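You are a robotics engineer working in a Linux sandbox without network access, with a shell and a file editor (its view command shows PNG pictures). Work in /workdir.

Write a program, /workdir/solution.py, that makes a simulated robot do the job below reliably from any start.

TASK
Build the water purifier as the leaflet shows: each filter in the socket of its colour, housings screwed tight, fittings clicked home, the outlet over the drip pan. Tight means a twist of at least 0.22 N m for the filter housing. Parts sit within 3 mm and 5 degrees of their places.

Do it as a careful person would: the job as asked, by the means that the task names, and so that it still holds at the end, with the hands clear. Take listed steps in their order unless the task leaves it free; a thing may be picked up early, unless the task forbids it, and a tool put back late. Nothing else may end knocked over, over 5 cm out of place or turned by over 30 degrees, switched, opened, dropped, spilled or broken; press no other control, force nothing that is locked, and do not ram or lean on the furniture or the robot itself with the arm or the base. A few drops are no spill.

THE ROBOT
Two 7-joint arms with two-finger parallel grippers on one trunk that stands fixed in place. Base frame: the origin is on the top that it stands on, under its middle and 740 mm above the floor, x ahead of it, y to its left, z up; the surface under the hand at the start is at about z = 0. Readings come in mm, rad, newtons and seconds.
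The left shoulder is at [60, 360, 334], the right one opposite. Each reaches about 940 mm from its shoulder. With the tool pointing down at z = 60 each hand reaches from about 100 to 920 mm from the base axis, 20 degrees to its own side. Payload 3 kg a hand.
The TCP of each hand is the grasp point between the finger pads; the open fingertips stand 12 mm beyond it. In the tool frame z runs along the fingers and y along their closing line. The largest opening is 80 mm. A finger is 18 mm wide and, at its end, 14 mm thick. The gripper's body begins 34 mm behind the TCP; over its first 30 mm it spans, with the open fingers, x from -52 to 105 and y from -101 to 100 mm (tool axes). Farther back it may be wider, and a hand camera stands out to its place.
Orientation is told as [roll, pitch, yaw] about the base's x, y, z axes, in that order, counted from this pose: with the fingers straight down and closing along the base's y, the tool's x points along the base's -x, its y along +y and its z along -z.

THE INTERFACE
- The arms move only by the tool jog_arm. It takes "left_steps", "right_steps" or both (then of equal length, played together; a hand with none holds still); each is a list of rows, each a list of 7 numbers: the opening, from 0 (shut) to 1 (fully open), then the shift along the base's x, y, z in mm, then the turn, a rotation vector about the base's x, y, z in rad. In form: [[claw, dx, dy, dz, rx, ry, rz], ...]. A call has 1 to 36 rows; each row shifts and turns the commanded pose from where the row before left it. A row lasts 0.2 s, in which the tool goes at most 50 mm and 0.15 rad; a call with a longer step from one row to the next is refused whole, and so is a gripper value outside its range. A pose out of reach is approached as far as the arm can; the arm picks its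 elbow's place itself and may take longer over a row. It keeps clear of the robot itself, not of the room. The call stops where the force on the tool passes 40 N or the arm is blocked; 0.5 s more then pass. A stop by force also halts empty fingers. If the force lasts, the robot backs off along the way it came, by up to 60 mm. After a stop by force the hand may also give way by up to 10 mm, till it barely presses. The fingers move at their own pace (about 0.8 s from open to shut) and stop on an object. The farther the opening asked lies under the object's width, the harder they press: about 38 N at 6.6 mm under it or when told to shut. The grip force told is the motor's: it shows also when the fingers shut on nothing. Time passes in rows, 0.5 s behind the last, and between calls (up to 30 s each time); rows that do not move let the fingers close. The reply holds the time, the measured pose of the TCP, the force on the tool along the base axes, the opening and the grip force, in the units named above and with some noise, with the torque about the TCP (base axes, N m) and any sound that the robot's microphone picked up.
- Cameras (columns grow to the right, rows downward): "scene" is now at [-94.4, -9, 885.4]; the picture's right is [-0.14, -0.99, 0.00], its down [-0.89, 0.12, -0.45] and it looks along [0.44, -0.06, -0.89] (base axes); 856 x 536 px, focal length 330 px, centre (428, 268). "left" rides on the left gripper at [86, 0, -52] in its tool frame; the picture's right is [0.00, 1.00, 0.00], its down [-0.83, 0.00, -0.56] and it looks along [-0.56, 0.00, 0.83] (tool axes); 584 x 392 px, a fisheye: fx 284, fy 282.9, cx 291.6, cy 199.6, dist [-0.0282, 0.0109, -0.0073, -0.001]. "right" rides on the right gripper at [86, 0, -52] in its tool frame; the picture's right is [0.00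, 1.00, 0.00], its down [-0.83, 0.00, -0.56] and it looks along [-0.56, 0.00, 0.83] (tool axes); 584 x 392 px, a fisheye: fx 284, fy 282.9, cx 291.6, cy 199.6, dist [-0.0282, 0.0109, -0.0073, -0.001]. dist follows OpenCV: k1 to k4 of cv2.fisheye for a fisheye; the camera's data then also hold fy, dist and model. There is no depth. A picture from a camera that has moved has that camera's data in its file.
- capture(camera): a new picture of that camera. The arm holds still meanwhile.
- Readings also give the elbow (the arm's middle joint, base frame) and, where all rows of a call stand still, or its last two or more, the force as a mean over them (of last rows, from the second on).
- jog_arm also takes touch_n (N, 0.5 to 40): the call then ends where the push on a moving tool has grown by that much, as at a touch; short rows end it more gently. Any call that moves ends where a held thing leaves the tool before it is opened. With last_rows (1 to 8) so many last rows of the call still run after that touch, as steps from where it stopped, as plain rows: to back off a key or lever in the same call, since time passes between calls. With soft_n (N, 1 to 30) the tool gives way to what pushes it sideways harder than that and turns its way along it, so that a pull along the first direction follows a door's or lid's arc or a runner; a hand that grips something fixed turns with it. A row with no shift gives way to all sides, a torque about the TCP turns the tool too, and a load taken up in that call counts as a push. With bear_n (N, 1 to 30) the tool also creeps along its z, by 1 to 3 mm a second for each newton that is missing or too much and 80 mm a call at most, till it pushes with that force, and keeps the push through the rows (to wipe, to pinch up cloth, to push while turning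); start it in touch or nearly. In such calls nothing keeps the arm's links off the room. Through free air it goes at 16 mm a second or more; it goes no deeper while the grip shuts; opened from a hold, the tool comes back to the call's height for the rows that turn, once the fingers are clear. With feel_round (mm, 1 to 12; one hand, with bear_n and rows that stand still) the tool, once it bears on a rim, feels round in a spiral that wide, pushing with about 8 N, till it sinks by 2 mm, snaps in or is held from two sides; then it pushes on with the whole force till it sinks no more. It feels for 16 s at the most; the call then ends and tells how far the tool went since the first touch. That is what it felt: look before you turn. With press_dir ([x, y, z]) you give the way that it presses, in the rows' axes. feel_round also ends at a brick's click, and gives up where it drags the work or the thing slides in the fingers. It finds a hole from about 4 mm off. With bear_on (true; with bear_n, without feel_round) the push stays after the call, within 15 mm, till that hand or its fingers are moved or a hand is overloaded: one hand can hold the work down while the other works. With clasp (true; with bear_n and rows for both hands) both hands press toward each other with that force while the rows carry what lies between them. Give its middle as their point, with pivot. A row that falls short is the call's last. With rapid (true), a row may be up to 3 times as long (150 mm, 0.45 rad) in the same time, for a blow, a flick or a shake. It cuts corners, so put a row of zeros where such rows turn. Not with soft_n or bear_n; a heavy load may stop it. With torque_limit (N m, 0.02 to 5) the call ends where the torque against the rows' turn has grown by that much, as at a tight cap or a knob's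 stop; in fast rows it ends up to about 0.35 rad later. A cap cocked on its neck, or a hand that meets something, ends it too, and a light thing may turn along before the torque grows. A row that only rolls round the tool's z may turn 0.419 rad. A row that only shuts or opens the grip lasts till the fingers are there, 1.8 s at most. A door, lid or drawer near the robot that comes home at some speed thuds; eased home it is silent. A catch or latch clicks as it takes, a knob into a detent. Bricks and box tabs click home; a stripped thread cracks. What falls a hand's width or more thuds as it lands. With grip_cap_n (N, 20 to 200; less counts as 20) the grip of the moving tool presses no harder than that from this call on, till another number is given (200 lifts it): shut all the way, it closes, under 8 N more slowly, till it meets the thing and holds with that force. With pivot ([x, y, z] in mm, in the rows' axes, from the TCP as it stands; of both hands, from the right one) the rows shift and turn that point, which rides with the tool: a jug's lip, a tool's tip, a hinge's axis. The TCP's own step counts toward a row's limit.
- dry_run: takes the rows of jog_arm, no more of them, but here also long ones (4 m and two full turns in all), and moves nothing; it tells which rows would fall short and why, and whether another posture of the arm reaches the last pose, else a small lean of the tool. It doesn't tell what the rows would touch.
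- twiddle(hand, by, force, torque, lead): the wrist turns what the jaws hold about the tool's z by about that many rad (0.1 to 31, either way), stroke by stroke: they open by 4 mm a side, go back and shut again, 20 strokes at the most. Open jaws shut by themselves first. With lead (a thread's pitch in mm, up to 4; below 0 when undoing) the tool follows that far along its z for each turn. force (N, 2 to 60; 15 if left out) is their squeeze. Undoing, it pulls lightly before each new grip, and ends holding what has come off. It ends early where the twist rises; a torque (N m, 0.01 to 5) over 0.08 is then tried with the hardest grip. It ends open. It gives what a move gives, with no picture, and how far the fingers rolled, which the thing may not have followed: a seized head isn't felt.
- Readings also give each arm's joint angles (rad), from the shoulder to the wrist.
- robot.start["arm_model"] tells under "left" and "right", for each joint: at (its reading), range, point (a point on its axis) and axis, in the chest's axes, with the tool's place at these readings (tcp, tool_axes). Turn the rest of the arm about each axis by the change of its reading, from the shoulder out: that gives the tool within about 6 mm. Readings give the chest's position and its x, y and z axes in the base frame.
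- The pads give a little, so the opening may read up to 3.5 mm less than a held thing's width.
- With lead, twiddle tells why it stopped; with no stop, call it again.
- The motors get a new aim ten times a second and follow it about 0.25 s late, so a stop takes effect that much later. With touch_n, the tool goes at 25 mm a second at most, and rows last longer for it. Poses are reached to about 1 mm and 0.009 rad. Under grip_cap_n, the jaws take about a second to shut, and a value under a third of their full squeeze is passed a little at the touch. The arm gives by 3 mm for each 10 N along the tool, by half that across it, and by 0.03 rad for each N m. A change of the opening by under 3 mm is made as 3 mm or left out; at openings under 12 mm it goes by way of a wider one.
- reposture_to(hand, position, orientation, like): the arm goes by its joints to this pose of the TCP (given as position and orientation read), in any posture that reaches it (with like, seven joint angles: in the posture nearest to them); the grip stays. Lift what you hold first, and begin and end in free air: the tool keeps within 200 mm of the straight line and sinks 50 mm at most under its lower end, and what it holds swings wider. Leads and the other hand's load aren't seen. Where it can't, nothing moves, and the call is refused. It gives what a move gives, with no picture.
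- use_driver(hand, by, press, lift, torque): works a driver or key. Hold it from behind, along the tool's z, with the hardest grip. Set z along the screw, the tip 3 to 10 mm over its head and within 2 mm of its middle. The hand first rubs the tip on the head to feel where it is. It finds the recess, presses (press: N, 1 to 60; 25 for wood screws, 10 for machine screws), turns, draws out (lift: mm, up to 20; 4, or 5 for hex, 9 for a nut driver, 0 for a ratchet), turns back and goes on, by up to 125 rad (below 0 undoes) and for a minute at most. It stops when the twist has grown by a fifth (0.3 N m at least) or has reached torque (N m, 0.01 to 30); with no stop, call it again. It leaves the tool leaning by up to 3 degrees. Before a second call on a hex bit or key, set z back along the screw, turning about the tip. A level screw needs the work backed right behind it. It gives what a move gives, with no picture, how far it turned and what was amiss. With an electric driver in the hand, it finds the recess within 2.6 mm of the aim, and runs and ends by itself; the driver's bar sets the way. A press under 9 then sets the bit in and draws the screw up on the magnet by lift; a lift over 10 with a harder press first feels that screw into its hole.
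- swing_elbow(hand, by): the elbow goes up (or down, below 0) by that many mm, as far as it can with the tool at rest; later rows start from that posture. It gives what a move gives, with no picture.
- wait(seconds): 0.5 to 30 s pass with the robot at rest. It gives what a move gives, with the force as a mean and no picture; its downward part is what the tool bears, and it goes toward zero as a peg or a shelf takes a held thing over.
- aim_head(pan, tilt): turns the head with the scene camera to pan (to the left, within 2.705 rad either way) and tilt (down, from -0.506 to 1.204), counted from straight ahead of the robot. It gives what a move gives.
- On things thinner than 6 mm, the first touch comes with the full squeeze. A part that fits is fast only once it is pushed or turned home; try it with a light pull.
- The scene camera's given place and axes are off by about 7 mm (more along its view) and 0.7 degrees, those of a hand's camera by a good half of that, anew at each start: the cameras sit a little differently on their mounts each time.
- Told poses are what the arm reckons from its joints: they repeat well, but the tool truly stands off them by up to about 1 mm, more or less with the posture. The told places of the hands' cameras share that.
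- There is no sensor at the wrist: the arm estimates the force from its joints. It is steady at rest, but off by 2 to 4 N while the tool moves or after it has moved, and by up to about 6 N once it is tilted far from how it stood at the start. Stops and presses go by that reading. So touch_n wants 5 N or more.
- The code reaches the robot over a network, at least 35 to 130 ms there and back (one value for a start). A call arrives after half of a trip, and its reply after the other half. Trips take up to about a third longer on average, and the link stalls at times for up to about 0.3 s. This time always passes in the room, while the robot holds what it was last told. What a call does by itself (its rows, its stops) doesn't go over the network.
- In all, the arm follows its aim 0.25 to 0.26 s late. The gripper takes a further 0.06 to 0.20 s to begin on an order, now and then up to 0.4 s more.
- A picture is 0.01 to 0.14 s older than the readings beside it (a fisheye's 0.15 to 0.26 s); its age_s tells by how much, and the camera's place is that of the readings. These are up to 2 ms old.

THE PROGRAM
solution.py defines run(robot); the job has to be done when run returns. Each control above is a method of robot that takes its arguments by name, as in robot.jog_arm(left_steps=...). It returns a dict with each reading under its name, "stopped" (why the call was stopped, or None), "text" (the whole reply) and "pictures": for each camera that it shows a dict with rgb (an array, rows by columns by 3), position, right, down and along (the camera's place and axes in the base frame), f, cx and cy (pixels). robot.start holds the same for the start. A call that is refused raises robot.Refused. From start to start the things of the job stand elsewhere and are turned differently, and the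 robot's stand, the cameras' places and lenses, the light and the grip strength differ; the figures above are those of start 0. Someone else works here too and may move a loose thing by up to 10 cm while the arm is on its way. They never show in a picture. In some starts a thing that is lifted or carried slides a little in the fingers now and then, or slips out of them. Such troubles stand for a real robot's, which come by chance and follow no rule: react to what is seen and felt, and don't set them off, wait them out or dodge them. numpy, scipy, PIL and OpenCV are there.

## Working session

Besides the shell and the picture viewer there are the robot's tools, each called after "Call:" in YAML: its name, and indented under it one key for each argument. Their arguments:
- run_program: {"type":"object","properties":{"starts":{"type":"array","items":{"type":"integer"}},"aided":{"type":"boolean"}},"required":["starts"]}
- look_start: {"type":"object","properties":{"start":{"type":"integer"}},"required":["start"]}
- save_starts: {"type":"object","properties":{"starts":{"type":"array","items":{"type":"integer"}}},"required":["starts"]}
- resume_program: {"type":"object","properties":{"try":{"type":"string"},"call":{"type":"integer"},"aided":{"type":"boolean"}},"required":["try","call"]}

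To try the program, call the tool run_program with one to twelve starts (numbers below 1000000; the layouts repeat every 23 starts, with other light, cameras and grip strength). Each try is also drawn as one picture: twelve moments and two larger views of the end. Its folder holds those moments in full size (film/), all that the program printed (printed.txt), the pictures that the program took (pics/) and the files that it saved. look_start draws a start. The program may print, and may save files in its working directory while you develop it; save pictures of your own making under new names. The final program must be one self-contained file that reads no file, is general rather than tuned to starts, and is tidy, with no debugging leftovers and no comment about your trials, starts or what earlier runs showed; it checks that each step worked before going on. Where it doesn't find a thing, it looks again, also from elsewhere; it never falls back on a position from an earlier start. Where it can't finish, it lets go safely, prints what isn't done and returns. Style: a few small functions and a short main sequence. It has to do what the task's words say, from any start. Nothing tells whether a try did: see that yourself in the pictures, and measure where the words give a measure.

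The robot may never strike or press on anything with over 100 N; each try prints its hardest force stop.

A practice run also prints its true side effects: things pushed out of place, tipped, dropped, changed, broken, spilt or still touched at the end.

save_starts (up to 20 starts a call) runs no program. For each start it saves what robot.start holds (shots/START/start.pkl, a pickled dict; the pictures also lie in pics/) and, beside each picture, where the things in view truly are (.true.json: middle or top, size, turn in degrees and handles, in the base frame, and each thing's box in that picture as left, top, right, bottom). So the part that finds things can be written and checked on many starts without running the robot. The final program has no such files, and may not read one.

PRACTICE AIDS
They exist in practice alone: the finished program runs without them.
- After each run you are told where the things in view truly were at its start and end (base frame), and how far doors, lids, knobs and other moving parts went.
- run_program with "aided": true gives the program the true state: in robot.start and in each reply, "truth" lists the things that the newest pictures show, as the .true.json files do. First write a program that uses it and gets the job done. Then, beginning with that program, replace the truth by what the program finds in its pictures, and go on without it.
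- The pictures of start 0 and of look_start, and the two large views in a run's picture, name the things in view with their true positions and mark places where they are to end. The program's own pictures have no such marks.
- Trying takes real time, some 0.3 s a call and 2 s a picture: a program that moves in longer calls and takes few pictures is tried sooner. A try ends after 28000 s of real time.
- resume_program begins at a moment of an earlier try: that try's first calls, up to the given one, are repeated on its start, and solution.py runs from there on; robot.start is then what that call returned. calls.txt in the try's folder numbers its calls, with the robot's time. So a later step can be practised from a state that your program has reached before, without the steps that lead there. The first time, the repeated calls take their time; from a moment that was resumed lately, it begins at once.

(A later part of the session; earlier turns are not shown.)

```bash
cd /workdir; cat src/00_head.py src/10_geom.py src/20_arm.py src/30_kit.py
```

```text
import contextlib
import itertools
import re

import cv2
import numpy as np
from numpy.linalg import inv, norm
from scipy.spatial.distance import cdist
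from scipy.spatial.transform import Rotation


class Trouble(Exception):
    """A step did not go as planned."""


class NoWay(Trouble):
    """An arm finds no free way to a posture."""


class Blocked(Trouble):
    """No hand can get at a part, or bring it on."""

    def __init__(self, why, part):
        super().__init__(why)
        self.part = part
# ---------------------------------------------------------------- frames

def rot(axis, angle):
    """Rotation matrices about x, y or z (0, 1, 2), for one angle or an array of them."""
    angle = np.asarray(angle, float)
    R = np.zeros(angle.shape + (3, 3))
    j, k = (axis + 1) % 3, (axis + 2) % 3
    R[..., axis, axis] = 1
    R[..., j, j] = R[..., k, k] = np.cos(angle)
    R[..., k, j], R[..., j, k] = np.sin(angle), -np.sin(angle)
    return R


def frame(p=(0, 0, 0), R=np.eye(3)):
    p, R = np.asarray(p, float), np.asarray(R, float)
    T = np.zeros(np.broadcast_shapes(p.shape[:-1], R.shape[:-2]) + (4, 4))
    T[..., :3, :3], T[..., :3, 3], T[..., 3, 3] = R, p, 1
    return T


def shift(x=0., y=0., z=0.):
    return frame((x, y, z))


def turn(axis, angle):
    return frame(R=rot(axis, angle))


def nudge(v):
    """The frame of a shift and a rotation vector, six numbers."""
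    return frame(v[:3], cv2.Rodrigues(np.array(v[3:6], float))[0])


def rotvec(R):
    return Rotation.from_matrix(R[..., :3, :3]).as_rotvec()


def apply(T, points):
    return points @ np.swapaxes(T[..., :3, :3], -1, -2) + T[..., None, :3, 3]


def unit(v):
    return v / (norm(v, axis=-1, keepdims=True) + 1e-12)


# ---------------------------------------------------------------- shapes

class Solid:
    """A box or a turned body: its distance field, and samples of its edges.

    An edge sample is a row of point, tangent, the normals of the two faces, and a flag for a sharp crease."""

    def __init__(self, colour, at, half, bore, edges, profile=None):
        self.colour, self.at, self.half, self.bore, self.profile = colour, at, np.array(half, float), bore, profile
        self.inverse = inv(at)
        self.edges = np.hstack([apply(at, edges[:, :3])]
                               + [edges[:, k:k + 3] @ at[:3, :3].T for k in (3, 6, 9)] + [edges[:, 12:]])

    def distance(self, points):
        p = apply(self.inverse, points)
        d = np.abs(p) - self.half
        if self.profile is not None:
            r = np.hypot(p[..., 0], p[..., 1])
            outer = r - np.interp(p[..., 2], self.profile[:, 1], self.profile[:, 0])
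            d = np.stack([np.maximum(outer, self.bore - r) if self.bore else outer, d[..., 2]], -1)
        return norm(np.maximum(d, 0), axis=-1) + np.minimum(d.max(-1), 0)


def line_samples(a, b, n1, n2, sharp, step):
    count = max(1, round(norm(b - a) / step))
    points = a + np.outer((np.arange(count) + .5) / count, b - a)
    return np.hstack([points, np.tile([*unit(b - a), *n1, *n2, sharp], (count, 1))])


def box(colour, low, high, at=np.eye(4), step=2.):
    half, axes, edges = np.subtract(high, low) / 2, np.eye(3), []
    for i, s, t in itertools.product(range(3), (-1, 1), (-1, 1)):
        n1, n2 = s * axes[i - 1], t * axes[i - 2]
        middle, along = (n1 + n2) * half, axes[i] * half
        edges.append(line_samples(middle - along, middle + along, n1, n2, 1, step))
    return Solid(colour, at @ frame(np.add(low, high) / 2), half, 0, np.vstack(edges))


def lathe(colour, profile, at=np.eye(4), bore=0., step=2.):
    """A body turned about z from its outline: (radius, z) pairs from bottom to top."""
    profile = np.array(profile, float)
    middle = (profile[0, 1] + profile[-1, 1]) / 2
    profile[:, 1] -= middle
    loop = np.array([(r, 0, z) for r, z in [(bore, profile[0, 1]), *profile, (bore, profile[-1, 1])]])
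    normals = np.cross([0, 1, 0], unit(np.roll(loop, -1, 0) - loop))
    facets = max(24, 2 * round(np.pi * profile[:, 0].max() / step))
    half_facet, edges = rot(2, np.pi / facets), []
    for i, (corner, n, before) in enumerate(zip(loop, normals, np.roll(normals, 1, 0))):
        if corner[0] > 0:
            edges.append([[*corner, 0, 1, 0, *before, *n, before @ n < .5]])
            if 0 < i < len(profile) and abs(n[2]) < .9:
                edges.append(line_samples(corner, loop[i + 1], half_facet @ n, n @ half_facet, 0, step))
    edges = np.vstack(edges)
    round_about = [np.hstack([(edges[:, :12].reshape(-1, 4, 3) @ R.T).reshape(-1, 12), edges[:, 12:]])
                   for R in rot(2, np.arange(facets) * 2 * np.pi / facets)]
    radius = profile[:, 0].max()
    half = (radius, radius, profile[-1, 1])
    return Solid(colour, at @ shift(z=middle), half, bore, np.vstack(round_about), profile)


def rod(colour, a, b, radius):
    along = np.subtract(b, a)
    R = Rotation.align_vectors([along], [[0, 0, 1]])[0].as_matrix()
    return lathe(colour, [(radius, 0), (radius, norm(along))], frame(a, R))


def distance(shape, pose, points):
    """From the points to the nearest solid of a shape (a list of solids) that stands at pose."""
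    local = apply(inv(pose), points)
    return np.min([solid.distance(local) for solid in shape], axis=0)



# ---------------------------------------------------------------- the arms' build

LIMITS = np.array([[-2.862, -1.727, -2.862, .105, -2.862, -.575, -3.647],
                   [2.862, 1.727, 2.862, 3.036, 2.862, 3.124, 2.076]])
SHOULDER, UPPER_ARM, FOREARM, HAND = np.array([(60, -360, 334), (82.5, 0, 316), (-82.5, 0, 384), (-88, 0, 207)])
MIRROR = {'right': np.eye(4), 'left': np.diag([1., -1, 1, 1])}
DOWN = np.diag([-1., 1, -1, 1])
EASY = np.array([0, 0, 0, 2., 0, 1.1, 0])
PARKED = np.array([0, -.9, 0, 2.1, 0, 1.3, 0])
LINK_BALLS = [np.array(balls, float) for balls in (
    [(0, 0, -160, 66), (0, 0, -90, 66), (0, 62, 0, 68), (0, -62, 0, 68)],
    [(0, 0, 70, 68), (0, 0, 150, 64)],
    [(0, 0, 215, 62), (45, 0, 275, 66), (82.5, 52, 316, 62), (82.5, -52, 316, 62)],
    [(-50, 0, 50, 66), (-82.5, 0, 105, 60)],
    [(0, 0, -230, 58), (0, 35, -175, 50), (0, 75, -125, 38), (0, 88, -70, 40), (0, 80, 0, 54), (0, 30, 0, 54)],
    [(0, 0, 0, 52), (-45, 0, 0, 52), (-88, 0, -38, 48), (-88, 0, 20, 48), (-88, 0, 70, 48)])]


def link_frames(side, q):
    """The frames of the six links and of the tool, for one posture or a stack of them."""
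    R = list(itertools.accumulate((rot(2 - i % 2, q[..., i]) for i in range(7)), np.matmul))
    elbow = SHOULDER + R[2] @ UPPER_ARM
    wrist = elbow + R[3] @ FOREARM
    origins = [SHOULDER, SHOULDER, SHOULDER, elbow, wrist, wrist, wrist + R[5] @ HAND]
    frames = [MIRROR[side] @ frame(p, axes) for p, axes in zip(origins, R)]
    return frames[:6], frames[6] @ MIRROR[side]


def postures(side, tools, steps=48):
    """All postures for a stack of tool poses, found by stepping the last joint, and the pose that each is for."""
    tools = MIRROR[side] @ tools @ MIRROR[side]
    index = np.repeat(np.arange(len(tools)), steps)
    q7 = np.tile(np.linspace(*LIMITS[:, 6], steps), len(tools))
    R6 = tools[index, :3, :3] @ rot(2, -q7)
    v = np.einsum('nji,nj->ni', R6, SHOULDER - tools[index, :3, 3]) + HAND
    a, b = norm(UPPER_ARM), norm(FOREARM)
    with np.errstate(invalid='ignore'):
        q4 = np.arccos(((v ** 2).sum(1) - a * a - b * b) / (2 * a * b))
        q4 += np.arctan2(UPPER_ARM[0], UPPER_ARM[2]) - np.arctan2(FOREARM[0], FOREARM[2])
        u = -FOREARM - rot(1, -q4) @ UPPER_ARM
        spread = np.arccos(u[:, 2] / np.hypot(v[:, 0], v[:, 2]))
    found = []
    for bend in (spread, -spread):
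        q6 = (np.arctan2(-v[:, 0], v[:, 2]) + bend + 1.8) % (2 * np.pi) - 1.8
        k = np.flatnonzero((q6 > LIMITS[0, 5]) & (q6 < LIMITS[1, 5]))
        w = np.einsum('nij,nj->ni', rot(1, q6[k]), v[k])
        q5 = np.angle(u[k, 0] * (w[:, 0] - 1j * w[:, 1]))
        R = R6[k] @ rot(1, -q6[k]) @ rot(2, -q5) @ rot(1, -q4[k])
        for s in (1, -1):
            q1, q3 = np.arctan2(s * R[:, 1, 2], s * R[:, 0, 2]), np.arctan2(s * R[:, 2, 1], -s * R[:, 2, 0])
            found.append(np.c_[q1, s * np.arccos(R[:, 2, 2].clip(-1, 1)), q3, q4[k], q5, q6[k], q7[k], index[k]])
    found = np.vstack(found)
    found = found[(leeway(found[:, :7]) > .08) & (np.abs(found[:, [0, 2]]).sum(1) < np.pi)]
    return found[:, :7], found[:, 7].astype(int)


def leeway(q):
    return np.minimum(q - LIMITS[0], LIMITS[1] - q).min(-1)


def strain(q):
    """How awkward postures are: far from the easy one, near a joint's end or nearly stretched out."""
    return ((q - EASY) ** 2 @ [.1, .1, .25, .05, .15, .1, .05] + 30 * np.maximum(0, .35 - leeway(q)) ** 2
            + 20 * np.maximum(0, .9 - q[..., 3]) ** 2)


def hand_balls(opening):
    """Balls (x, y, z, radius) that fill the hand, in the tool frame."""
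    grid, y = itertools.product, opening / 2
    fingers = [(x, side * (y + out), z, r) for side in (-1, 1) for xs, outs, z, r in (
        ((-7, 7), (2, 12), 10, 2), ((-7, 7), (12,), 1, 2), ((0,), (7,), 0, 9), ((0,), (10,), -14, 12), ((0,), (13,), -28, 13))
        for x, out in grid(xs, outs)]
    body = [*grid((-10, 10), np.linspace(-91, 91, 13), [-44], [10]), *grid([0], np.linspace(-80, 80, 7), [-62], [23]),
            *grid([0], np.linspace(-76, 76, 5), [-86], [28]), (0, 0, -122, 46), *grid([0], (-62, 62), [-128], [30])]
    plug = [*grid([-48], (-13, 13), (-49, -77), [4]), (-36, 0, -63, 18)]
    camera = [(x, s, z, 4.5) for (x, z), s in grid(((102, -62), (92, -49), (78, -59), (88, -73)), (-10, 10))]
    return np.array(fingers + body + plug + camera + [(90, 0, -61, 15.5), (64, 0, -74, 12), (42, 0, -80, 12)], float)


def carry(T, balls):
    centres = apply(T, balls[..., :3])
    return np.concatenate([centres, np.broadcast_to(balls[..., 3:], centres.shape[:-1] + (1,))], -1)


def arm_balls(side, q, in_hand):
    """The balls of the links, from the shoulder out, and of the hand with its load."""
    links, tool = link_frames(side, q)
    return [carry(T, balls) for T, balls in zip(links, LINK_BALLS)] + [carry(tool, in_hand)]


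def ball_gap(a, b):
    a, b = a[..., None, :], b[..., None, :, :]
    return (norm(a[..., :3] - b[..., :3], axis=-1) - a[..., 3] - b[..., 3]).min((-1, -2))


def follow(side, q, tools):
    """The postures nearest to q that reach the tool poses, and whether they do."""
    goal = MIRROR[side] @ tools @ MIRROR[side]
    for _ in range(8):
        links, tool = link_frames('right', q)
        axes = np.stack([T[..., :3, 2 - i % 2] for i, T in enumerate(links + [tool])], -2)
        levers = np.stack([(tool - T)[..., :3, 3] for T in links + [tool]], -2)
        J = np.concatenate([np.cross(axes, levers) / 300, axes], -1)
        miss = np.concatenate([(goal - tool)[..., :3, 3] / 300, rotvec(goal @ inv(tool))], -1)
        yielding = J * np.clip(np.minimum(q - LIMITS[0], LIMITS[1] - q) / .4, .02, 1)[..., None] ** 2
        step = yielding @ np.linalg.solve(np.swapaxes(J, -1, -2) @ yielding + 1e-5 * np.eye(6), miss[..., None])
        q = q + step[..., 0] / np.maximum(1, 2 * np.abs(step).max(-2))
    return q, (norm(miss, axis=-1) < 1e-3) & (leeway(q) > .05)


# ---------------------------------------------------------------- the kit

WOOD, WHITE, DARK, BLUE, GREEN, BEIGE, CLEAR, STEEL = range(8)
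CHROME = WOOD
TABLE = np.array([850, 1400])
TOP = 40
RIM = 62
SOCKETS = {'sediment': (-135, BEIGE), 'carbon': (-45, DARK), 'membrane': (45, BLUE), 'mineral': (135, GREEN)}
SEATS = [shift(x, 52, TOP) for x, _ in SOCKETS.values()]
JUMPER_SEATS = [shift(x, -8, TOP) for x in (-90, 0, 90)]
GAUGE_SEAT, KNOB_SEAT, OUTLET_SEAT, PAN_SEAT = (shift(x, y, TOP) for x, y in
                                                ((-140, -58), (-60, -58), (45, -58), (125, -61)))
HALF_TURN = turn(2, [0, np.pi])
ALL_ROUND = turn(2, np.arange(24) * np.pi / 12)
QUARTER = np.pi / 2
FIRM = 200


def base_shape():
    pegs = [seat @ shift(x) for seat in JUMPER_SEATS for x in (-20, 20)] + [GAUGE_SEAT, KNOB_SEAT, OUTLET_SEAT]
    tray = [((36.3, -31.1, 0), (39.1, 31.1, 5)), ((14, 28.3, 0), (36.3, 31.1, 5)), ((-36.3, 28.3, 0), (-14, 31.1, 5))]
    return ([box(WHITE, (-189.4, -99.4, 2), (189.4, 99.4, TOP - 2), step=8), box(WHITE, (-188, -98, 9), (188, 98, TOP), step=500)]
            + [lathe(colour, [(23.1, 0), (23.1, RIM - TOP)], seat, 18.5) for seat, (_, colour) in zip(SEATS, SOCKETS.values())]
            + [lathe(STEEL, [(4.5, 0), (4.5, 8.5)], peg) for peg in pegs]
            + [box(WHITE, low, high, PAN_SEAT @ T, 4) for low, high in tray for T in HALF_TURN])


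def tip_depth(tilt):
    """How far the fingers' lowest corner lies under the TCP of a tilted hand."""
    return 12 * np.cos(tilt) + 9 * abs(np.sin(tilt))


def grasp(spin, tilt, height, back=0.):
    """A tool pose in a part's frame; with a positive tilt the hand leans so that its camera rises."""
    return turn(2, spin) @ shift(back * np.sign(tilt), 0, height) @ turn(1, tilt) @ DOWN


def low_grasps(spin, tips, tilts):
    """Grasps from above whose fingertips stay at the given height."""
    return [grasp(spin, t, tips + tip_depth(t)) for t in np.radians(tilts)]


def side_grasps(spin, height, axis_height, tilts):
    """Grasps of a part that may lie on its side, drawn back so that the fingertips then clear the table."""
    return [grasp(spin, t, height, max(0, 2 + tip_depth(QUARTER - abs(t)) - axis_height)) for t in np.radians(tilts)]


def lying(height, slope=0.):
    return shift(z=height) @ turn(0, QUARTER + slope)


def lying_grasps(x, z, tilts):
    """Grasps from above of a lying jumper, with the fingers closing along its sockets."""
    return [inv(lying(9.5, .03)) @ T @ G for T in shift(x, -z) @ HALF_TURN for G in low_grasps(0, 2.5, tilts)]


def pinches(axis, *centres):
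    """Grasps from every side, deep and shallow, that close along an axis (0, 1, 2) of a part about these points."""
    line = (turn(2, QUARTER), np.eye(4), turn(0, QUARTER))[axis]
    return [frame(centre) @ line @ turn(1, tilt) @ DOWN @ shift(z=-back)
            for centre in centres for tilt in np.radians(range(0, 360, 15)) for back in (1, 7)]


class Kind:
    """A sort of part: its shape, its turns that look alike, its usual and its spare grasps by their width in the jaws,
    its ways to rest, the squeeze in N that it takes, and the blur in mm with which a picture shows its foot in the hand."""

    def __init__(self, name, shape, alike, usual, spare, rests=(), leans=(0,), squeeze=FIRM, blur=2.5):
        self.name, self.shape, self.alike, self.leans = name, shape, alike, turn(0, leans)
        self.rests, self.squeeze, self.blur = np.array([np.eye(4), *rests]), squeeze, blur
        usual, spare = ([(width, G) for width, grasps in grips.items() for G in grasps if self.fits(width, G)]
                        for grips in (usual, spare))
        self.usual, (self.widths, self.grasps) = len(usual), map(np.array, zip(*usual, *spare))
        self.points = np.vstack([solid.edges[:, :3] for solid in shape])
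        self.middle = (self.points.min(0) + self.points.max(0)) / 2
        points = self.points[np.unique(np.round(self.points / 14), axis=0, return_index=True)[1]]
        self.balls = np.c_[points, np.full(len(points), 3.)]

    def fits(self, width, grasp):
        hands = (hand_balls(min(80, width + play)) for play in (PLAY, 9))
        return any((distance(self.shape, inv(grasp), hand[:, :3]) > hand[:, 3] + 1).all() for hand in hands)


def outlet_shape():
    bends = [(0, 26), (0, 111.5), (4.2, 121.8), (14.5, 126), (68, 126), (73, 124), (75, 119), (75, 109)]
    return ([lathe(WHITE, [(20.1, 0), (21.1, 1), (21.1, 12), (20.1, 13)]), lathe(WHITE, [(11, 13), (11, 23), (8, 26)])]
            + [rod(STEEL, (x, 0, z), (u, 0, w), 3.7) for (x, z), (u, w) in zip(bends, bends[1:])])


PLAY = 15
TILTS = (0, -12, 15, -22, 30, -29, 42, 52)
BASE = base_shape()
LEAFLET = [box(WHITE, (-210, 0, 4), (210, 3, 301), turn(0, -.52), 8), box(WHITE, (-205, 15, 0), (205, 150, 21), step=40)]
GASKET = Kind('gasket', [lathe(DARK, [(27.5, 0), (28.5, 1), (28.5, 7), (27.5, 8)], bore=24)], ALL_ROUND,
              {4.8: [shift(y=y) @ G for y in (-25.3, 25.3) for G in low_grasps(0, 3.5, [0]) + low_grasps(0, 2.2, TILTS[1:])]},
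              {4.8: pinches(1, (0, -25.3, 4), (0, 25.3, 4)), 8: pinches(2, (-25, 0, 4), (25, 0, 4))},
              squeeze=20, blur=1.5)
FILTERS = [Kind(name + ' filter', [lathe(WHITE, [(18, 0), (18, 15)]), lathe(colour, [(17, 15), (17, 94.3), (15.3, 96)])],
                ALL_ROUND, {34: side_grasps(0, 82, 17, (0, -20, 20, -40, 40, -60, 60, -90, 75, 90))},
                {34: pinches(1, (0, 0, 30), (0, 0, 55), (0, 0, 82))}, [lying(18, .01)])
           for name, (_, colour) in SOCKETS.items()]
HOUSING = Kind('housing', [lathe(CLEAR, [(26.6, 0), (26.6, 80)]), lathe(WHITE, [(28.7, 80), (28.7, 98.5), (26.2, 101)])], ALL_ROUND,
               {57: side_grasps(0, 90, 28, (0, -20, 20, -30, -40, -50, -60, -75, -90, -110, 45, 60, 75, 90, 110, 130)),
                53: side_grasps(0, 50, 27, (-70, -90, -110, 70, 90, 110)) + side_grasps(0, 18, 27, (-90, -115, 90, 115))},
               {57: pinches(1, (0, 0, 90)), 53: pinches(1, (0, 0, 14), (0, 0, 38), (0, 0, 62))}, [lying(26.6, -.025)], blur=6)
JUMPER = Kind('jumper', [solid for x in (-20, 20) for solid in (
                  lathe(WHITE, [(9.5, 0), (9.5, 11.2)], shift(x), 5, 1.7), lathe(WHITE, [(8.5, 11.2), (8.5, 26.3), (5.3, 30)], shift(x), step=1.7))]
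              + [rod(BLUE, (-11, 0, 20.4), (11, 0, 20.4), 5)], HALF_TURN,
              {57: [grasp(QUARTER, t, 19) for t in np.radians((0, -12, 12, -24))]
               + side_grasps(QUARTER, 21.5, 9.5, (-40, -45, -55, -70, -90, -112, 55, 60, 75, 90, 112, 130)),
               30: lying_grasps(20, 15, (0, -22, 22, 45)) + lying_grasps(-20, 15, (0, -22, 22, 45)), 10: lying_grasps(0, 20.4, [0])},
              {58: pinches(0, (0, 0, 5), (0, 0, 15), (0, 0, 22)), 19: pinches(0, (-20, 0, 3), (20, 0, 3)),
               18: pinches(1, (-20, 0, 15), (20, 0, 15)), 30: pinches(2, (-20, 0, 15), (20, 0, 15))},
              [lying(9.5, .03)], leans=(0, -.22, .22), squeeze=20, blur=2)
KNOB = Kind('knob', [lathe(BLUE, [(16, 0), (16, 9)], bore=5), lathe(BLUE, [(16, 9), (16, 17.5), (13.5, 20)])], ALL_ROUND,
            {32: low_grasps(0, 5, TILTS)}, {32: pinches(1, (0, 0, 10)), 20: pinches(2, (-5, 0, 10), (5, 0, 10))}, blur=2)
GAUGE = Kind('gauge', [lathe(CHROME, [(11, 0), (11, 14)], bore=5), lathe(CHROME, [(20, 14), (20, 24.6)]), lathe(WHITE, [(19, 24.6), (18.6, 26)])],
             ALL_ROUND, {40: low_grasps(0, 10, TILTS) + [G @ shift(z=-6) for G in low_grasps(0, 12, (-35, 55))]},
             {40: pinches(1, (0, 0, 19)), 26: pinches(2, (0, 0, 13))})
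PAN = Kind('drip pan', [box(STEEL, (-35.5, -27.5, 0), (35.5, 27.5, 2.8))]
           + [box(STEEL, low, (35.5, 27.5, 18), T) for low in ((-35.5, 24.7, 0), (32.7, -27.5, 0)) for T in HALF_TURN],
           HALF_TURN, {71: low_grasps(QUARTER, 7, TILTS), 55: low_grasps(0, 7, TILTS)},
           {71: pinches(0, (0, -14, 9), (0, 0, 9), (0, 14, 9)), 55: pinches(1, (-22, 0, 9), (0, 0, 9), (22, 0, 9))}, blur=2)
GRID = Kind('drip grid', [box(BLUE, (-31, 20, 0), (31, 23, 20), T) for T in HALF_TURN]
            + [box(BLUE, (x - 1.7, -20, 16), (x + 1.7, 20, 20)) for x in np.linspace(-29.3, 29.3, 8)],
            HALF_TURN, {62: low_grasps(QUARTER, 14, TILTS[:5]), 46: low_grasps(0, 14, TILTS[:5])},
            {62: pinches(0, (0, -14, 15), (0, 14, 15)), 46: pinches(1, (-18, 0, 12), (0, 0, 12), (18, 0, 12))}, blur=1.5)
OUTLET = Kind('outlet', outlet_shape(), HALF_TURN[:1],
              {9: [T @ G for T in HALF_TURN for z in (55, 95) for G in side_grasps(QUARTER, z, 21.7 - z / 8, (-42, -55, -70, -90, 55, 70, 90))]
               + [grasp(spin, t, 123) for spin in (0, np.pi) for t in np.radians((0, -20, 20))]},
              {9: [T @ G for T in ALL_ROUND[::3] for G in pinches(1, (0, 0, 45), (0, 0, 80))[::2]]
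               + [G @ T for T in HALF_TURN for axis in (1, 2) for G in pinches(axis, (40, 0, 126))[::2]]},
              [T @ lying(21.7, .125) @ T for T in HALF_TURN])
KIT = [GASKET] * 4 + FILTERS + [HOUSING] * 4 + [JUMPER] * 3 + [KNOB, GAUGE, PAN, GRID, OUTLET]
PLAINEST_FIRST = FILTERS + [GRID, KNOB, HOUSING, JUMPER, OUTLET, GAUGE, PAN, GASKET]
```

```bash
cd /workdir; cat src/35_view.py src/40_plan.py
```

```text
# ---------------------------------------------------------------- pictures

EYE = frame((86, 0, -52), rot(1, -.5991) @ rot(2, QUARTER))
WOOD_RGB = np.array([90, 61, 39.])


def sample(image, uv, how=cv2.INTER_LINEAR):
    return cv2.remap(image, uv.astype(np.float32), None, how)


def ramp(value, low, high):
    return np.clip((value - low) / (high - low), 0, 1)


def likeness(rgb):
    """How much pixels look like each of the kit's colours, from 0 to 1."""
    r, light, b = np.moveaxis(np.log(np.maximum(rgb, 0) + 6), -1, 0)
    red, blue = r - light - .04, b - light + .07
    plain = ramp(np.hypot(red, blue), .24, .08)
    pale = plain * ramp(light, 3.95, 4.3)
    beige = ramp(-blue - red, .02, .07) * ramp(np.abs(red - .03), .16, .08) * ramp(light, 4, 4.4)
    return np.stack([ramp(red, .06, .17) * ramp(light, 3.3, 3.7), pale * (.6 + .4 * ramp(light, 4.6, 4.85)),
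                     np.maximum(plain * ramp(light, 4.3, 4), ramp(light, 4, 3.5) * ramp(red, -.2, -.1)),
                     ramp(blue - red, .1, .5), ramp(-red - blue, .2, .6) * ramp(red, 0, -.15), beige,
                     np.maximum(pale * (1 - .4 * ramp(light, 4.65, 4.9)), .5 * ramp(np.hypot(red, blue), .42, .3) * ramp(light, 3.7, 4)),
                     ramp(np.hypot(red, blue), .3, .12)], -1)


class Camera:
    """What is learnt about a camera: how it sits on its mount and how it renders colour."""

    def __init__(self):
        self.mount, self.woods = np.eye(4), []

    def move(self, T):
        self.mount = self.mount @ T

    def gain(self, rgb):
        r, g, b = np.moveaxis(rgb, -1, 0)
        wood = rgb[(r > 1.25 * g) & (g > 1.15 * b) & (r > 35)]
        if len(self.woods) < 5 and len(wood) > 8000:
            self.woods.append(np.median(wood, 0))
        return WOOD_RGB / np.mean(self.woods or [WOOD_RGB], 0)


class View:
    """A picture with its lens, its place and the pixels that the robot itself hides."""

    def __init__(self, picture, camera, robot_balls):
        self.lens, self.camera = picture, camera
        rgb = picture['rgb'].astype(np.float32)
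        self.rgb = (rgb * camera.gain(rgb)).astype(np.float32)
        axes = np.array([picture[k] for k in ('right', 'down', 'along')]).T
        self.told = frame(picture['position'], Rotation.from_matrix(axes).as_matrix())
        self.open = np.zeros(rgb.shape[:2], np.uint8)
        self.open[3:-3, 3:-3] = 1
        if 'dist' in picture:
            self.open &= cv2.circle(0 * self.open, (round(picture['cx']), round(picture['cy'])), 280, 1, -1)
        rim = np.c_[np.cos(np.arange(16) * np.pi / 8), np.sin(np.arange(16) * np.pi / 8)]
        for ball in carry(inv(self.pose), robot_balls):
            centre, radius = ball[:3], 1.15 * ball[3] + 2
            if norm(centre) > max(45, radius) and centre[2] > -radius:
                across = np.linalg.svd(centre[None])[2][1:]
                outline = self.pixels(centre * np.sqrt(1 - (radius / norm(centre)) ** 2) + radius * rim @ across)
                cv2.fillPoly(self.open, [outline.clip(-5000, 5000).astype(np.int32)], 0)

    @property
    def pose(self):
        return self.told @ self.camera.mount

    def move(self, T):
        self.told = self.told @ T

    def pixels(self, p):
        """Where points in the camera's frame show."""
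        lens = self.lens
        r = np.hypot(p[..., 0], p[..., 1]) + 1e-9
        t = np.arctan2(r, p[..., 2])
        bent = t * np.polyval([*lens['dist'][::-1], 1], np.minimum(t * t, 2)) if 'dist' in lens else np.tan(t.clip(0, 1.5))
        return p[..., :2] * (bent / r)[..., None] * (lens['f'], lens.get('fy', lens['f'])) + (lens['cx'], lens['cy'])

    def project(self, points):
        return self.pixels(apply(inv(self.pose), points))

    def colours(self):
        """How much each pixel looks like each colour; a thin line that blurs into the wood still counts as dark."""
        rgb = cv2.GaussianBlur(self.rgb, (0, 0), .65)
        colours, green = likeness(rgb), rgb[..., 1] + 6
        line = colours[..., WOOD] * ramp(green / cv2.morphologyEx(green, cv2.MORPH_CLOSE, np.ones((7, 7))), .85, .65)
        colours[..., WOOD] -= line
        colours[..., DARK] = np.maximum(colours[..., DARK], line)
        return colours

    def cover(self, things, rim=5):
        """The pixels that the things take up, and a rim round them."""
        mask = np.zeros_like(self.open)
        for thing in things:
            for solid in thing.shape:
                outline = self.project(apply(thing.pose, solid.edges[:, :3])).astype(np.int32)
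                cv2.fillConvexPoly(mask, cv2.convexHull(outline), 1)
        return cv2.dilate(mask, np.ones((rim, rim), np.uint8))


def viewpoints(target, distance, slants):
    """Tool poses from which a hand's camera has the target in the clear part of its picture."""
    eye = shift(z=distance) @ turn(1, -.15) @ frame(R=[[0, 1, 0], [1, 0, 0], [0, 0, -1]])
    return (frame(target) @ ALL_ROUND[:, None] @ turn(1, slants) @ eye @ inv(EYE)).reshape(-1, 4, 4)


# ---------------------------------------------------------------- planning

HOVER = 90
SWEEP = np.array([650, 650, 450, 550, 280, 280, 130])


class Thing:
    """A shape at a pose; doubt is the gap, in mm, that an arm keeps from it at the least."""

    def __init__(self, shape, pose, doubt, kind=None):
        self.shape, self.pose, self.doubt, self.kind = shape, pose, doubt, kind
        self.seat, self.last, self.failed, self.seen = None, None, [], 0.

    @property
    def middle(self):
        return self.pose[:3, 3] + (self.pose[:3, :3] @ self.kind.middle if self.kind else 0)


class Clutter:
    """Things and balls to keep clear of."""

    def __init__(self, things, balls=(), reach=4):
        blocks = [(thing.pose @ solid.at, solid.half, solid.profile is not None, solid.bore, 0, thing.doubt)
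                  for thing in things for solid in thing.shape]
        blocks += [(frame(ball[:3]), np.zeros(3), False, 0, ball[3], 15) for ball in balls]
        poses, self.half, self.turned, self.bore, self.radius, self.doubt = map(np.array, zip(*blocks))
        self.inverse, self.centre = inv(poses)[:, :3], poses[:, :3, 3]
        self.reach = norm(self.half, axis=1) + self.radius + reach * self.doubt

    def room(self, balls):
        """The gap round each ball, counted in doubts, up to four."""
        flat = balls.reshape(-1, 4)
        i, j = np.nonzero(cdist(flat[:, :3], self.centre) - flat[:, 3:] < self.reach)
        p = np.einsum('nij,nj->ni', self.inverse[j], np.c_[flat[i, :3], np.ones(len(i))])
        turned = self.turned[j]
        p[turned, 0], p[turned, 1] = np.hypot(p[turned, 0], p[turned, 1]), 0
        d = np.abs(p) - self.half[j]
        d[:, 0] = np.where(self.bore[j] > 0, np.maximum(d[:, 0], self.bore[j] - p[:, 0]), d[:, 0])
        gap = norm(np.maximum(d, 0), axis=1) + np.minimum(d.max(1), 0) - self.radius[j] - flat[i, 3]
        room = np.full(len(flat), 4.)
        np.minimum.at(room, i, gap / self.doubt[j])
        return room.reshape(balls.shape[:-1])


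def arm_room(side, clutter, q, in_hand):
    """The least room that postures leave to the clutter and to the arm itself."""
    balls = arm_balls(side, q, in_hand)
    coarse = balls[6][..., ::2, :]
    shoulder = ball_gap(np.concatenate(balls[4:6] + [coarse], -2), np.concatenate(balls[:2], -2))
    forearm = ball_gap(coarse, np.concatenate(balls[2:4] + [balls[4][..., :3, :]], -2))
    return np.minimum(clutter.room(np.concatenate(balls[1:], -2)).min(-1), np.minimum(shoulder - 25, forearm) / 6)


def rate(side, clutter, tools, hands, hover=HOVER):
    """For each tool pose, the cost and the posture of the best way to come down on it; inf where there is none."""
    costs, best = np.full(len(tools), np.inf), np.zeros((len(tools), 7))
    hands = np.broadcast_to(hands, (len(tools), *hands.shape[-2:]))
    if len(tools) > 300:
        halves = [rate(side, clutter, *half, hover) for half in zip(np.array_split(tools, 2), np.array_split(hands, 2))]
        return [np.concatenate(both) for both in zip(*halves)]
    room = clutter.room(carry(tools, hands))
    k = np.flatnonzero(room.min(1) > 1)
    for lift in (.2, .5, 1):
        room[k] = np.minimum(room[k], clutter.room(carry(shift(z=lift * hover) @ tools[k], hands[k])))
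        k = k[room[k].min(1) > 1]
    q, index = postures(side, tools[k])
    index = k[index]
    order = np.lexsort((strain(q), index))
    rank = np.arange(len(order)) - np.searchsorted(index[order], index[order])
    order = order[np.isin(rank, (0, 2, 5, 9, 14, 20, 28)) | (len(order) < 300)]
    if len(order):
        q, index = q[order], index[order]
        above, reached = follow(side, q, shift(z=hover) @ tools[index])
        links = np.minimum(arm_room(side, clutter, q, hands[index, ::9] - (0, 0, 0, 8)),
                           arm_room(side, clutter, above, hands[index]))
        cost = (np.maximum(strain(q), strain(above)) + 2 * ((above - q) ** 2).sum(1) + .3 * (4 - links) ** 2
                + .5 * (4 - np.sort(room[index], 1)[:, :12].mean(1)) ** 2 + 2 * (2 - room[index].min(1)).clip(0) ** 2)
        cost[~reached | (links < 1)] = np.inf
        order = np.argsort(-cost)
        costs[index[order]], best[index[order]] = cost[order], q[order]
    return costs, best


def route(side, clutter, start, goal, in_hand):
    """Postures that lead from start to goal with room to spare, found by growing a tree from either end."""
    random = np.random.default_rng()
    for spare, easing in ((18, 20), (8, 20), (0, 20), (0, 400)):
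        balls = in_hand + (0, 0, 0, spare)
        ends = arm_room(side, clutter, np.array([start, goal]), balls)

        def roomy(q):
            away = norm((q[:, None] - [start, goal]) * SWEEP, axis=-1)
            wanted = np.minimum(2, (ends - .1 + np.maximum(0, away - 25) / easing).min(1))
            return (arm_room(side, clutter, q, balls) > wanted).all()

        def clear(a, b):
            q = np.linspace(a, b, int(norm((b - a) * SWEEP) / 14) + 2)
            return all(roomy(q[k::4]) for k in range(min(4, len(q))))

        if clear(start, goal):
            return [goal]
        trees = [[start]], [[goal]]
        for attempt in range(300):
            tip = trees[attempt % 2][random.integers(len(trees[attempt % 2]))][-1]
            if attempt % 5 > 2:
                via = follow(side, tip, frame(random.normal((0, 0, 80), 60)) @ link_frames(side, tip)[1])[0]
            elif attempt % 5 and not spare:
                via = tip + random.random() * (random.normal(0, .4, 7) + .3 * (PARKED - tip))
            else:
                near = start + random.random() * (goal - start) + random.normal(0, .25 + attempt / 250, 7)
                via = near + random.random() * .4 * (PARKED - near)
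            via = np.clip(via, LIMITS[0] + .1, LIMITS[1] - .1)
            links, tool = link_frames(side, via)
            if spare and (tool[0, 3] < 0 or links[3][2, 3] < 480) or not roomy(via[None]):
                continue
            joined = []
            for tree in trees:
                branch = min(tree, key=lambda path: norm((path[-1] - via) * SWEEP))
                if clear(branch[-1], via):
                    tree.append(branch + [via])
                    joined.append(tree[-1])
            if len(joined) == 2:
                path, short = joined[0] + joined[1][-2::-1], [start]
                while len(path) > 1:
                    path = path[next((k for k in range(len(path) - 1, 1, -1) if clear(path[0], path[k])), 1):]
                    short.append(path[0])
                return short[1:]
    raise NoWay(f'no free way for the {side} arm')
```

```bash
cd /workdir; cat src/50_robot.py
```

```text
# ---------------------------------------------------------------- the robot

class Arm:
    """One arm; load is the part in its fingers, held that part's pose in the tool frame, hold its arm and grasp."""

    def __init__(self, cell, side):
        self.cell, self.side = cell, side
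        self.opening = min(80., self.gap)
        self.load = self.held = self.hold = None

    def read(self, name):
        return np.array(self.cell.reading[f'{self.side}_{name}'], float)

    @property
    def gap(self):
        return float(self.read('finger_gap'))

    @property
    def joints(self):
        return self.read('joint angles')

    @property
    def tool(self):
        return frame(self.read('position'), Rotation.from_euler('xyz', self.read('orientation')).as_matrix()) @ DOWN

    def in_hand(self):
        hand = hand_balls(self.gap)
        return np.vstack([hand, carry(self.held, self.load.kind.balls)]) if self.load else hand

    def clutter(self, things=None, now=False):
        """The things to keep clear of, with the other arm where it is now or else where it parks."""
        other = next(arm for arm in self.cell.arms if arm is not self)
        balls = np.vstack(arm_balls(other.side, other.joints if now else PARKED, np.array([(0, 0, -65, 115.)])))
        return Clutter(self.cell.bounds + (self.cell.things() if things is None else things), balls)

    def play(self, rows, **options):
        """Plays rows of shift and turn; tells why they were stopped, if they were."""
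        rows = [[self.opening / 80, *map(float, row)] for row in rows]
        return self.cell.call('jog_arm', **{self.side + '_steps': rows}, **options)['stopped']

    def way_to(self, goal):
        return np.r_[(goal - self.tool)[:3, 3], rotvec(goal @ inv(self.tool))]

    def jog(self, goal, step=20., **options):
        """Goes straight toward a tool pose close by; tells why it was stopped, if it was."""
        way = self.way_to(goal)
        count = min(36, int(max(norm(way[:3]) / step, norm(way[3:]) / .1)) + 1)
        return self.play([way / count] * count, **options)

    def check_at(self, goal):
        if norm(self.way_to(goal) * (1, 1, 1, 60, 60, 60)) > 4:
            log('    missed by', self.way_to(goal))
            raise Trouble(f'the {self.side} hand did not get to its place')

    def go(self, goal, **options):
        """Goes straight to a tool pose close by, and makes sure that it got there."""
        if stopped := self.jog(goal, **options):
            raise Trouble(f'the {self.side} hand was hindered: {stopped}')
        self.check_at(goal)

    def grip(self, opening, **options):
        self.opening = float(opening)
        self.play([np.zeros(6)], **options)

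    def press(self, force):
        self.play([np.zeros(6)] * 5, bear_n=force, press_dir=[0, 0, -1])

    def shove(self, force):
        """Goes slowly down till it pushes with a force; unlike a press, this does not plunge where the work gives way."""
        missing = max(5, force - self.read('force')[2])
        self.jog(shift(z=-4 - missing / 3) @ self.tool, step=.7, touch_n=missing)

    def swing(self, q, depth=0):
        """Goes straight by the joints to a posture, in pieces that the robot accepts; tells whether it took that one."""
        start = self.joints
        path = link_frames(self.side, np.linspace(start, q, 9))[1]
        sag = min(path[0, 2, 3], path[-1, 2, 3]) - path[:, 2, 3].min()
        bulge = norm(path[:, :3, 3] - np.linspace(path[0, :3, 3], path[-1, :3, 3], 9), axis=1).max()
        if sag < 25 and bulge < 100:
            angles = Rotation.from_matrix((path[-1] @ DOWN)[:3, :3]).as_euler('xyz')
            with contextlib.suppress(self.cell.robot.Refused):
                if stopped := self.cell.call('reposture_to', hand=self.side, position=path[-1, :3, 3].tolist(),
                                             orientation=angles.tolist(), like=q.tolist())['stopped']:
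                    raise Trouble(f'the {self.side} arm was hindered: {stopped}')
                if np.abs(self.joints - q).max() > .25: log('  posture', start, q, self.joints)
                return np.abs(self.joints - q).max() < .25
            log('refused', depth, start, q)
        if depth < 3:
            return self.swing((start + q) / 2, depth + 1) and self.swing(q, depth + 1)
        self.go(path[-1], touch_n=15)
        return True

    def travel(self, q):
        """Goes round the clutter to a posture, and plans anew where the arm takes another one on the way."""
        for _ in range(4):
            if np.abs(q - self.joints).max() < .01 or all(
                    map(self.swing, route(self.side, self.clutter(now=True), self.joints, q, self.in_hand()))):
                return
        self.check_at(link_frames(self.side, q)[1])

    def reach(self, goal):
        """Goes through free air to a tool pose close by, keeping its posture."""
        for _ in range(3):
            q, reached = follow(self.side, self.joints, goal)
            if reached and self.swing(q):
                return
        self.go(goal, touch_n=15)

    def sink(self, goal):
        """Goes down between things to a tool pose: first gently, then exactly."""
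        if not self.jog(goal, touch_n=8):
            self.reach(goal)
        self.check_at(goal)


class Cell:
    """The robot and what is known of the things round it."""

    def __init__(self, robot):
        self.robot, self.reading, self.heard = robot, robot.start, ''
        self.arms = [Arm(self, side) for side in MIRROR]
        self.cameras = {name: Camera() for name in (*MIRROR, 'scene')}
        self.bounds = [Thing([box(WOOD, (-1500, -1500, -50), (1500, 1500, 0), step=5000)], np.eye(4), 1.5),
                       Thing([box(DARK, (-1500, -110, 800), (-50, 110, 1000), step=5000),
                              box(DARK, (-1500, -30, 0), (-60, 30, 1500), step=5000)], np.eye(4), 10),
                       *(Thing([lathe(WHITE, [(103, 0), (103, 200)])], shift(60, y), 2) for y in (-360, 360))]
        self.fixtures, self.parts = robot_fixtures(), [Thing(kind.shape, None, 3, kind) for kind in KIT]
        self.base, self.leaflet = Thing(BASE, None, 1.5), Thing(LEAFLET, None, 6)
        self.active, self.middle, self.leads, self.searched = self.arms[0], None, [], []

    def call(self, name, **arguments):
        self.reading = getattr(self.robot, name)(**arguments)
        note(self, name, arguments)
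        self.heard += ''.join(line for line in self.reading['text'].splitlines() if line.startswith('heard'))
        for arm in self.arms:
            if arm.load and arm.gap < max(1, arm.load.kind.widths[arm.hold[1]] - 6):
                part, arm.load, part.pose = arm.load, None, arm.tool @ arm.held
                self.lose(part)
                raise Trouble(f'the {part.kind.name} slipped out of the fingers')
        return self.reading

    def look(self, name):
        self.call('wait', seconds=.5)
        balls = np.vstack([np.vstack(arm_balls(arm.side, arm.joints, hand_balls(arm.gap))) for arm in self.arms])
        reply = self.robot.capture(camera=name)
        dump(self, name, reply, balls)
        return View(reply['pictures'][name], self.cameras[name], balls)

    def use(self, arm, q):
        """Takes an arm to a posture, with the other one out of its way."""
        for other in self.arms:
            if other is not arm:
                other.travel(PARKED)
        self.active = arm
        arm.travel(q)

    def things(self, *but):
        but += tuple(arm.load for arm in self.arms)
        things = [*self.fixtures, self.leaflet, self.base, *self.parts]
        return [thing for thing in things if thing.pose is not None and thing not in but]

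    def loose(self, kind=None):
        return [part for part in self.parts if part.seat is None and kind in (None, part.kind)]

    def lost(self):
        return [part for part in self.parts if part.pose is None]

    def lose(self, part):
        """Takes a part's pose as unknown, but keeps the last one as a lead for the search."""
        self.leads.append(part.middle * (1, 1, 0))
        part.pose, part.last = None, part.pose

    def move_base(self, pose):
        self.base.pose = pose
        for part in self.parts:
            if part.seat is not None:
                part.pose = pose @ part.seat


def robot_fixtures():
    """The arms' feet and the post that bears the head."""
    foot = [lathe(WHITE, [(74, 0), (74, 60)]), lathe(WHITE, [(64, 60), (64, 150)]),
            box(WHITE, (-155, -95, 0), (-20, 95, 100), step=50)]
    post = [lathe(DARK, [(52, 0), (52, 45)]), box(DARK, (-40, -30, 45), (85, 30, 95), step=50),
            *(rod(DARK, (-.1 * z, 0, z), (-.1 * z - 15, 0, z + 150), 30) for z in range(0, 900, 150))]
    return [Thing(post, np.eye(4), 6), *(Thing(foot, shift(60, y), 5) for y in (-360, 360))]
```

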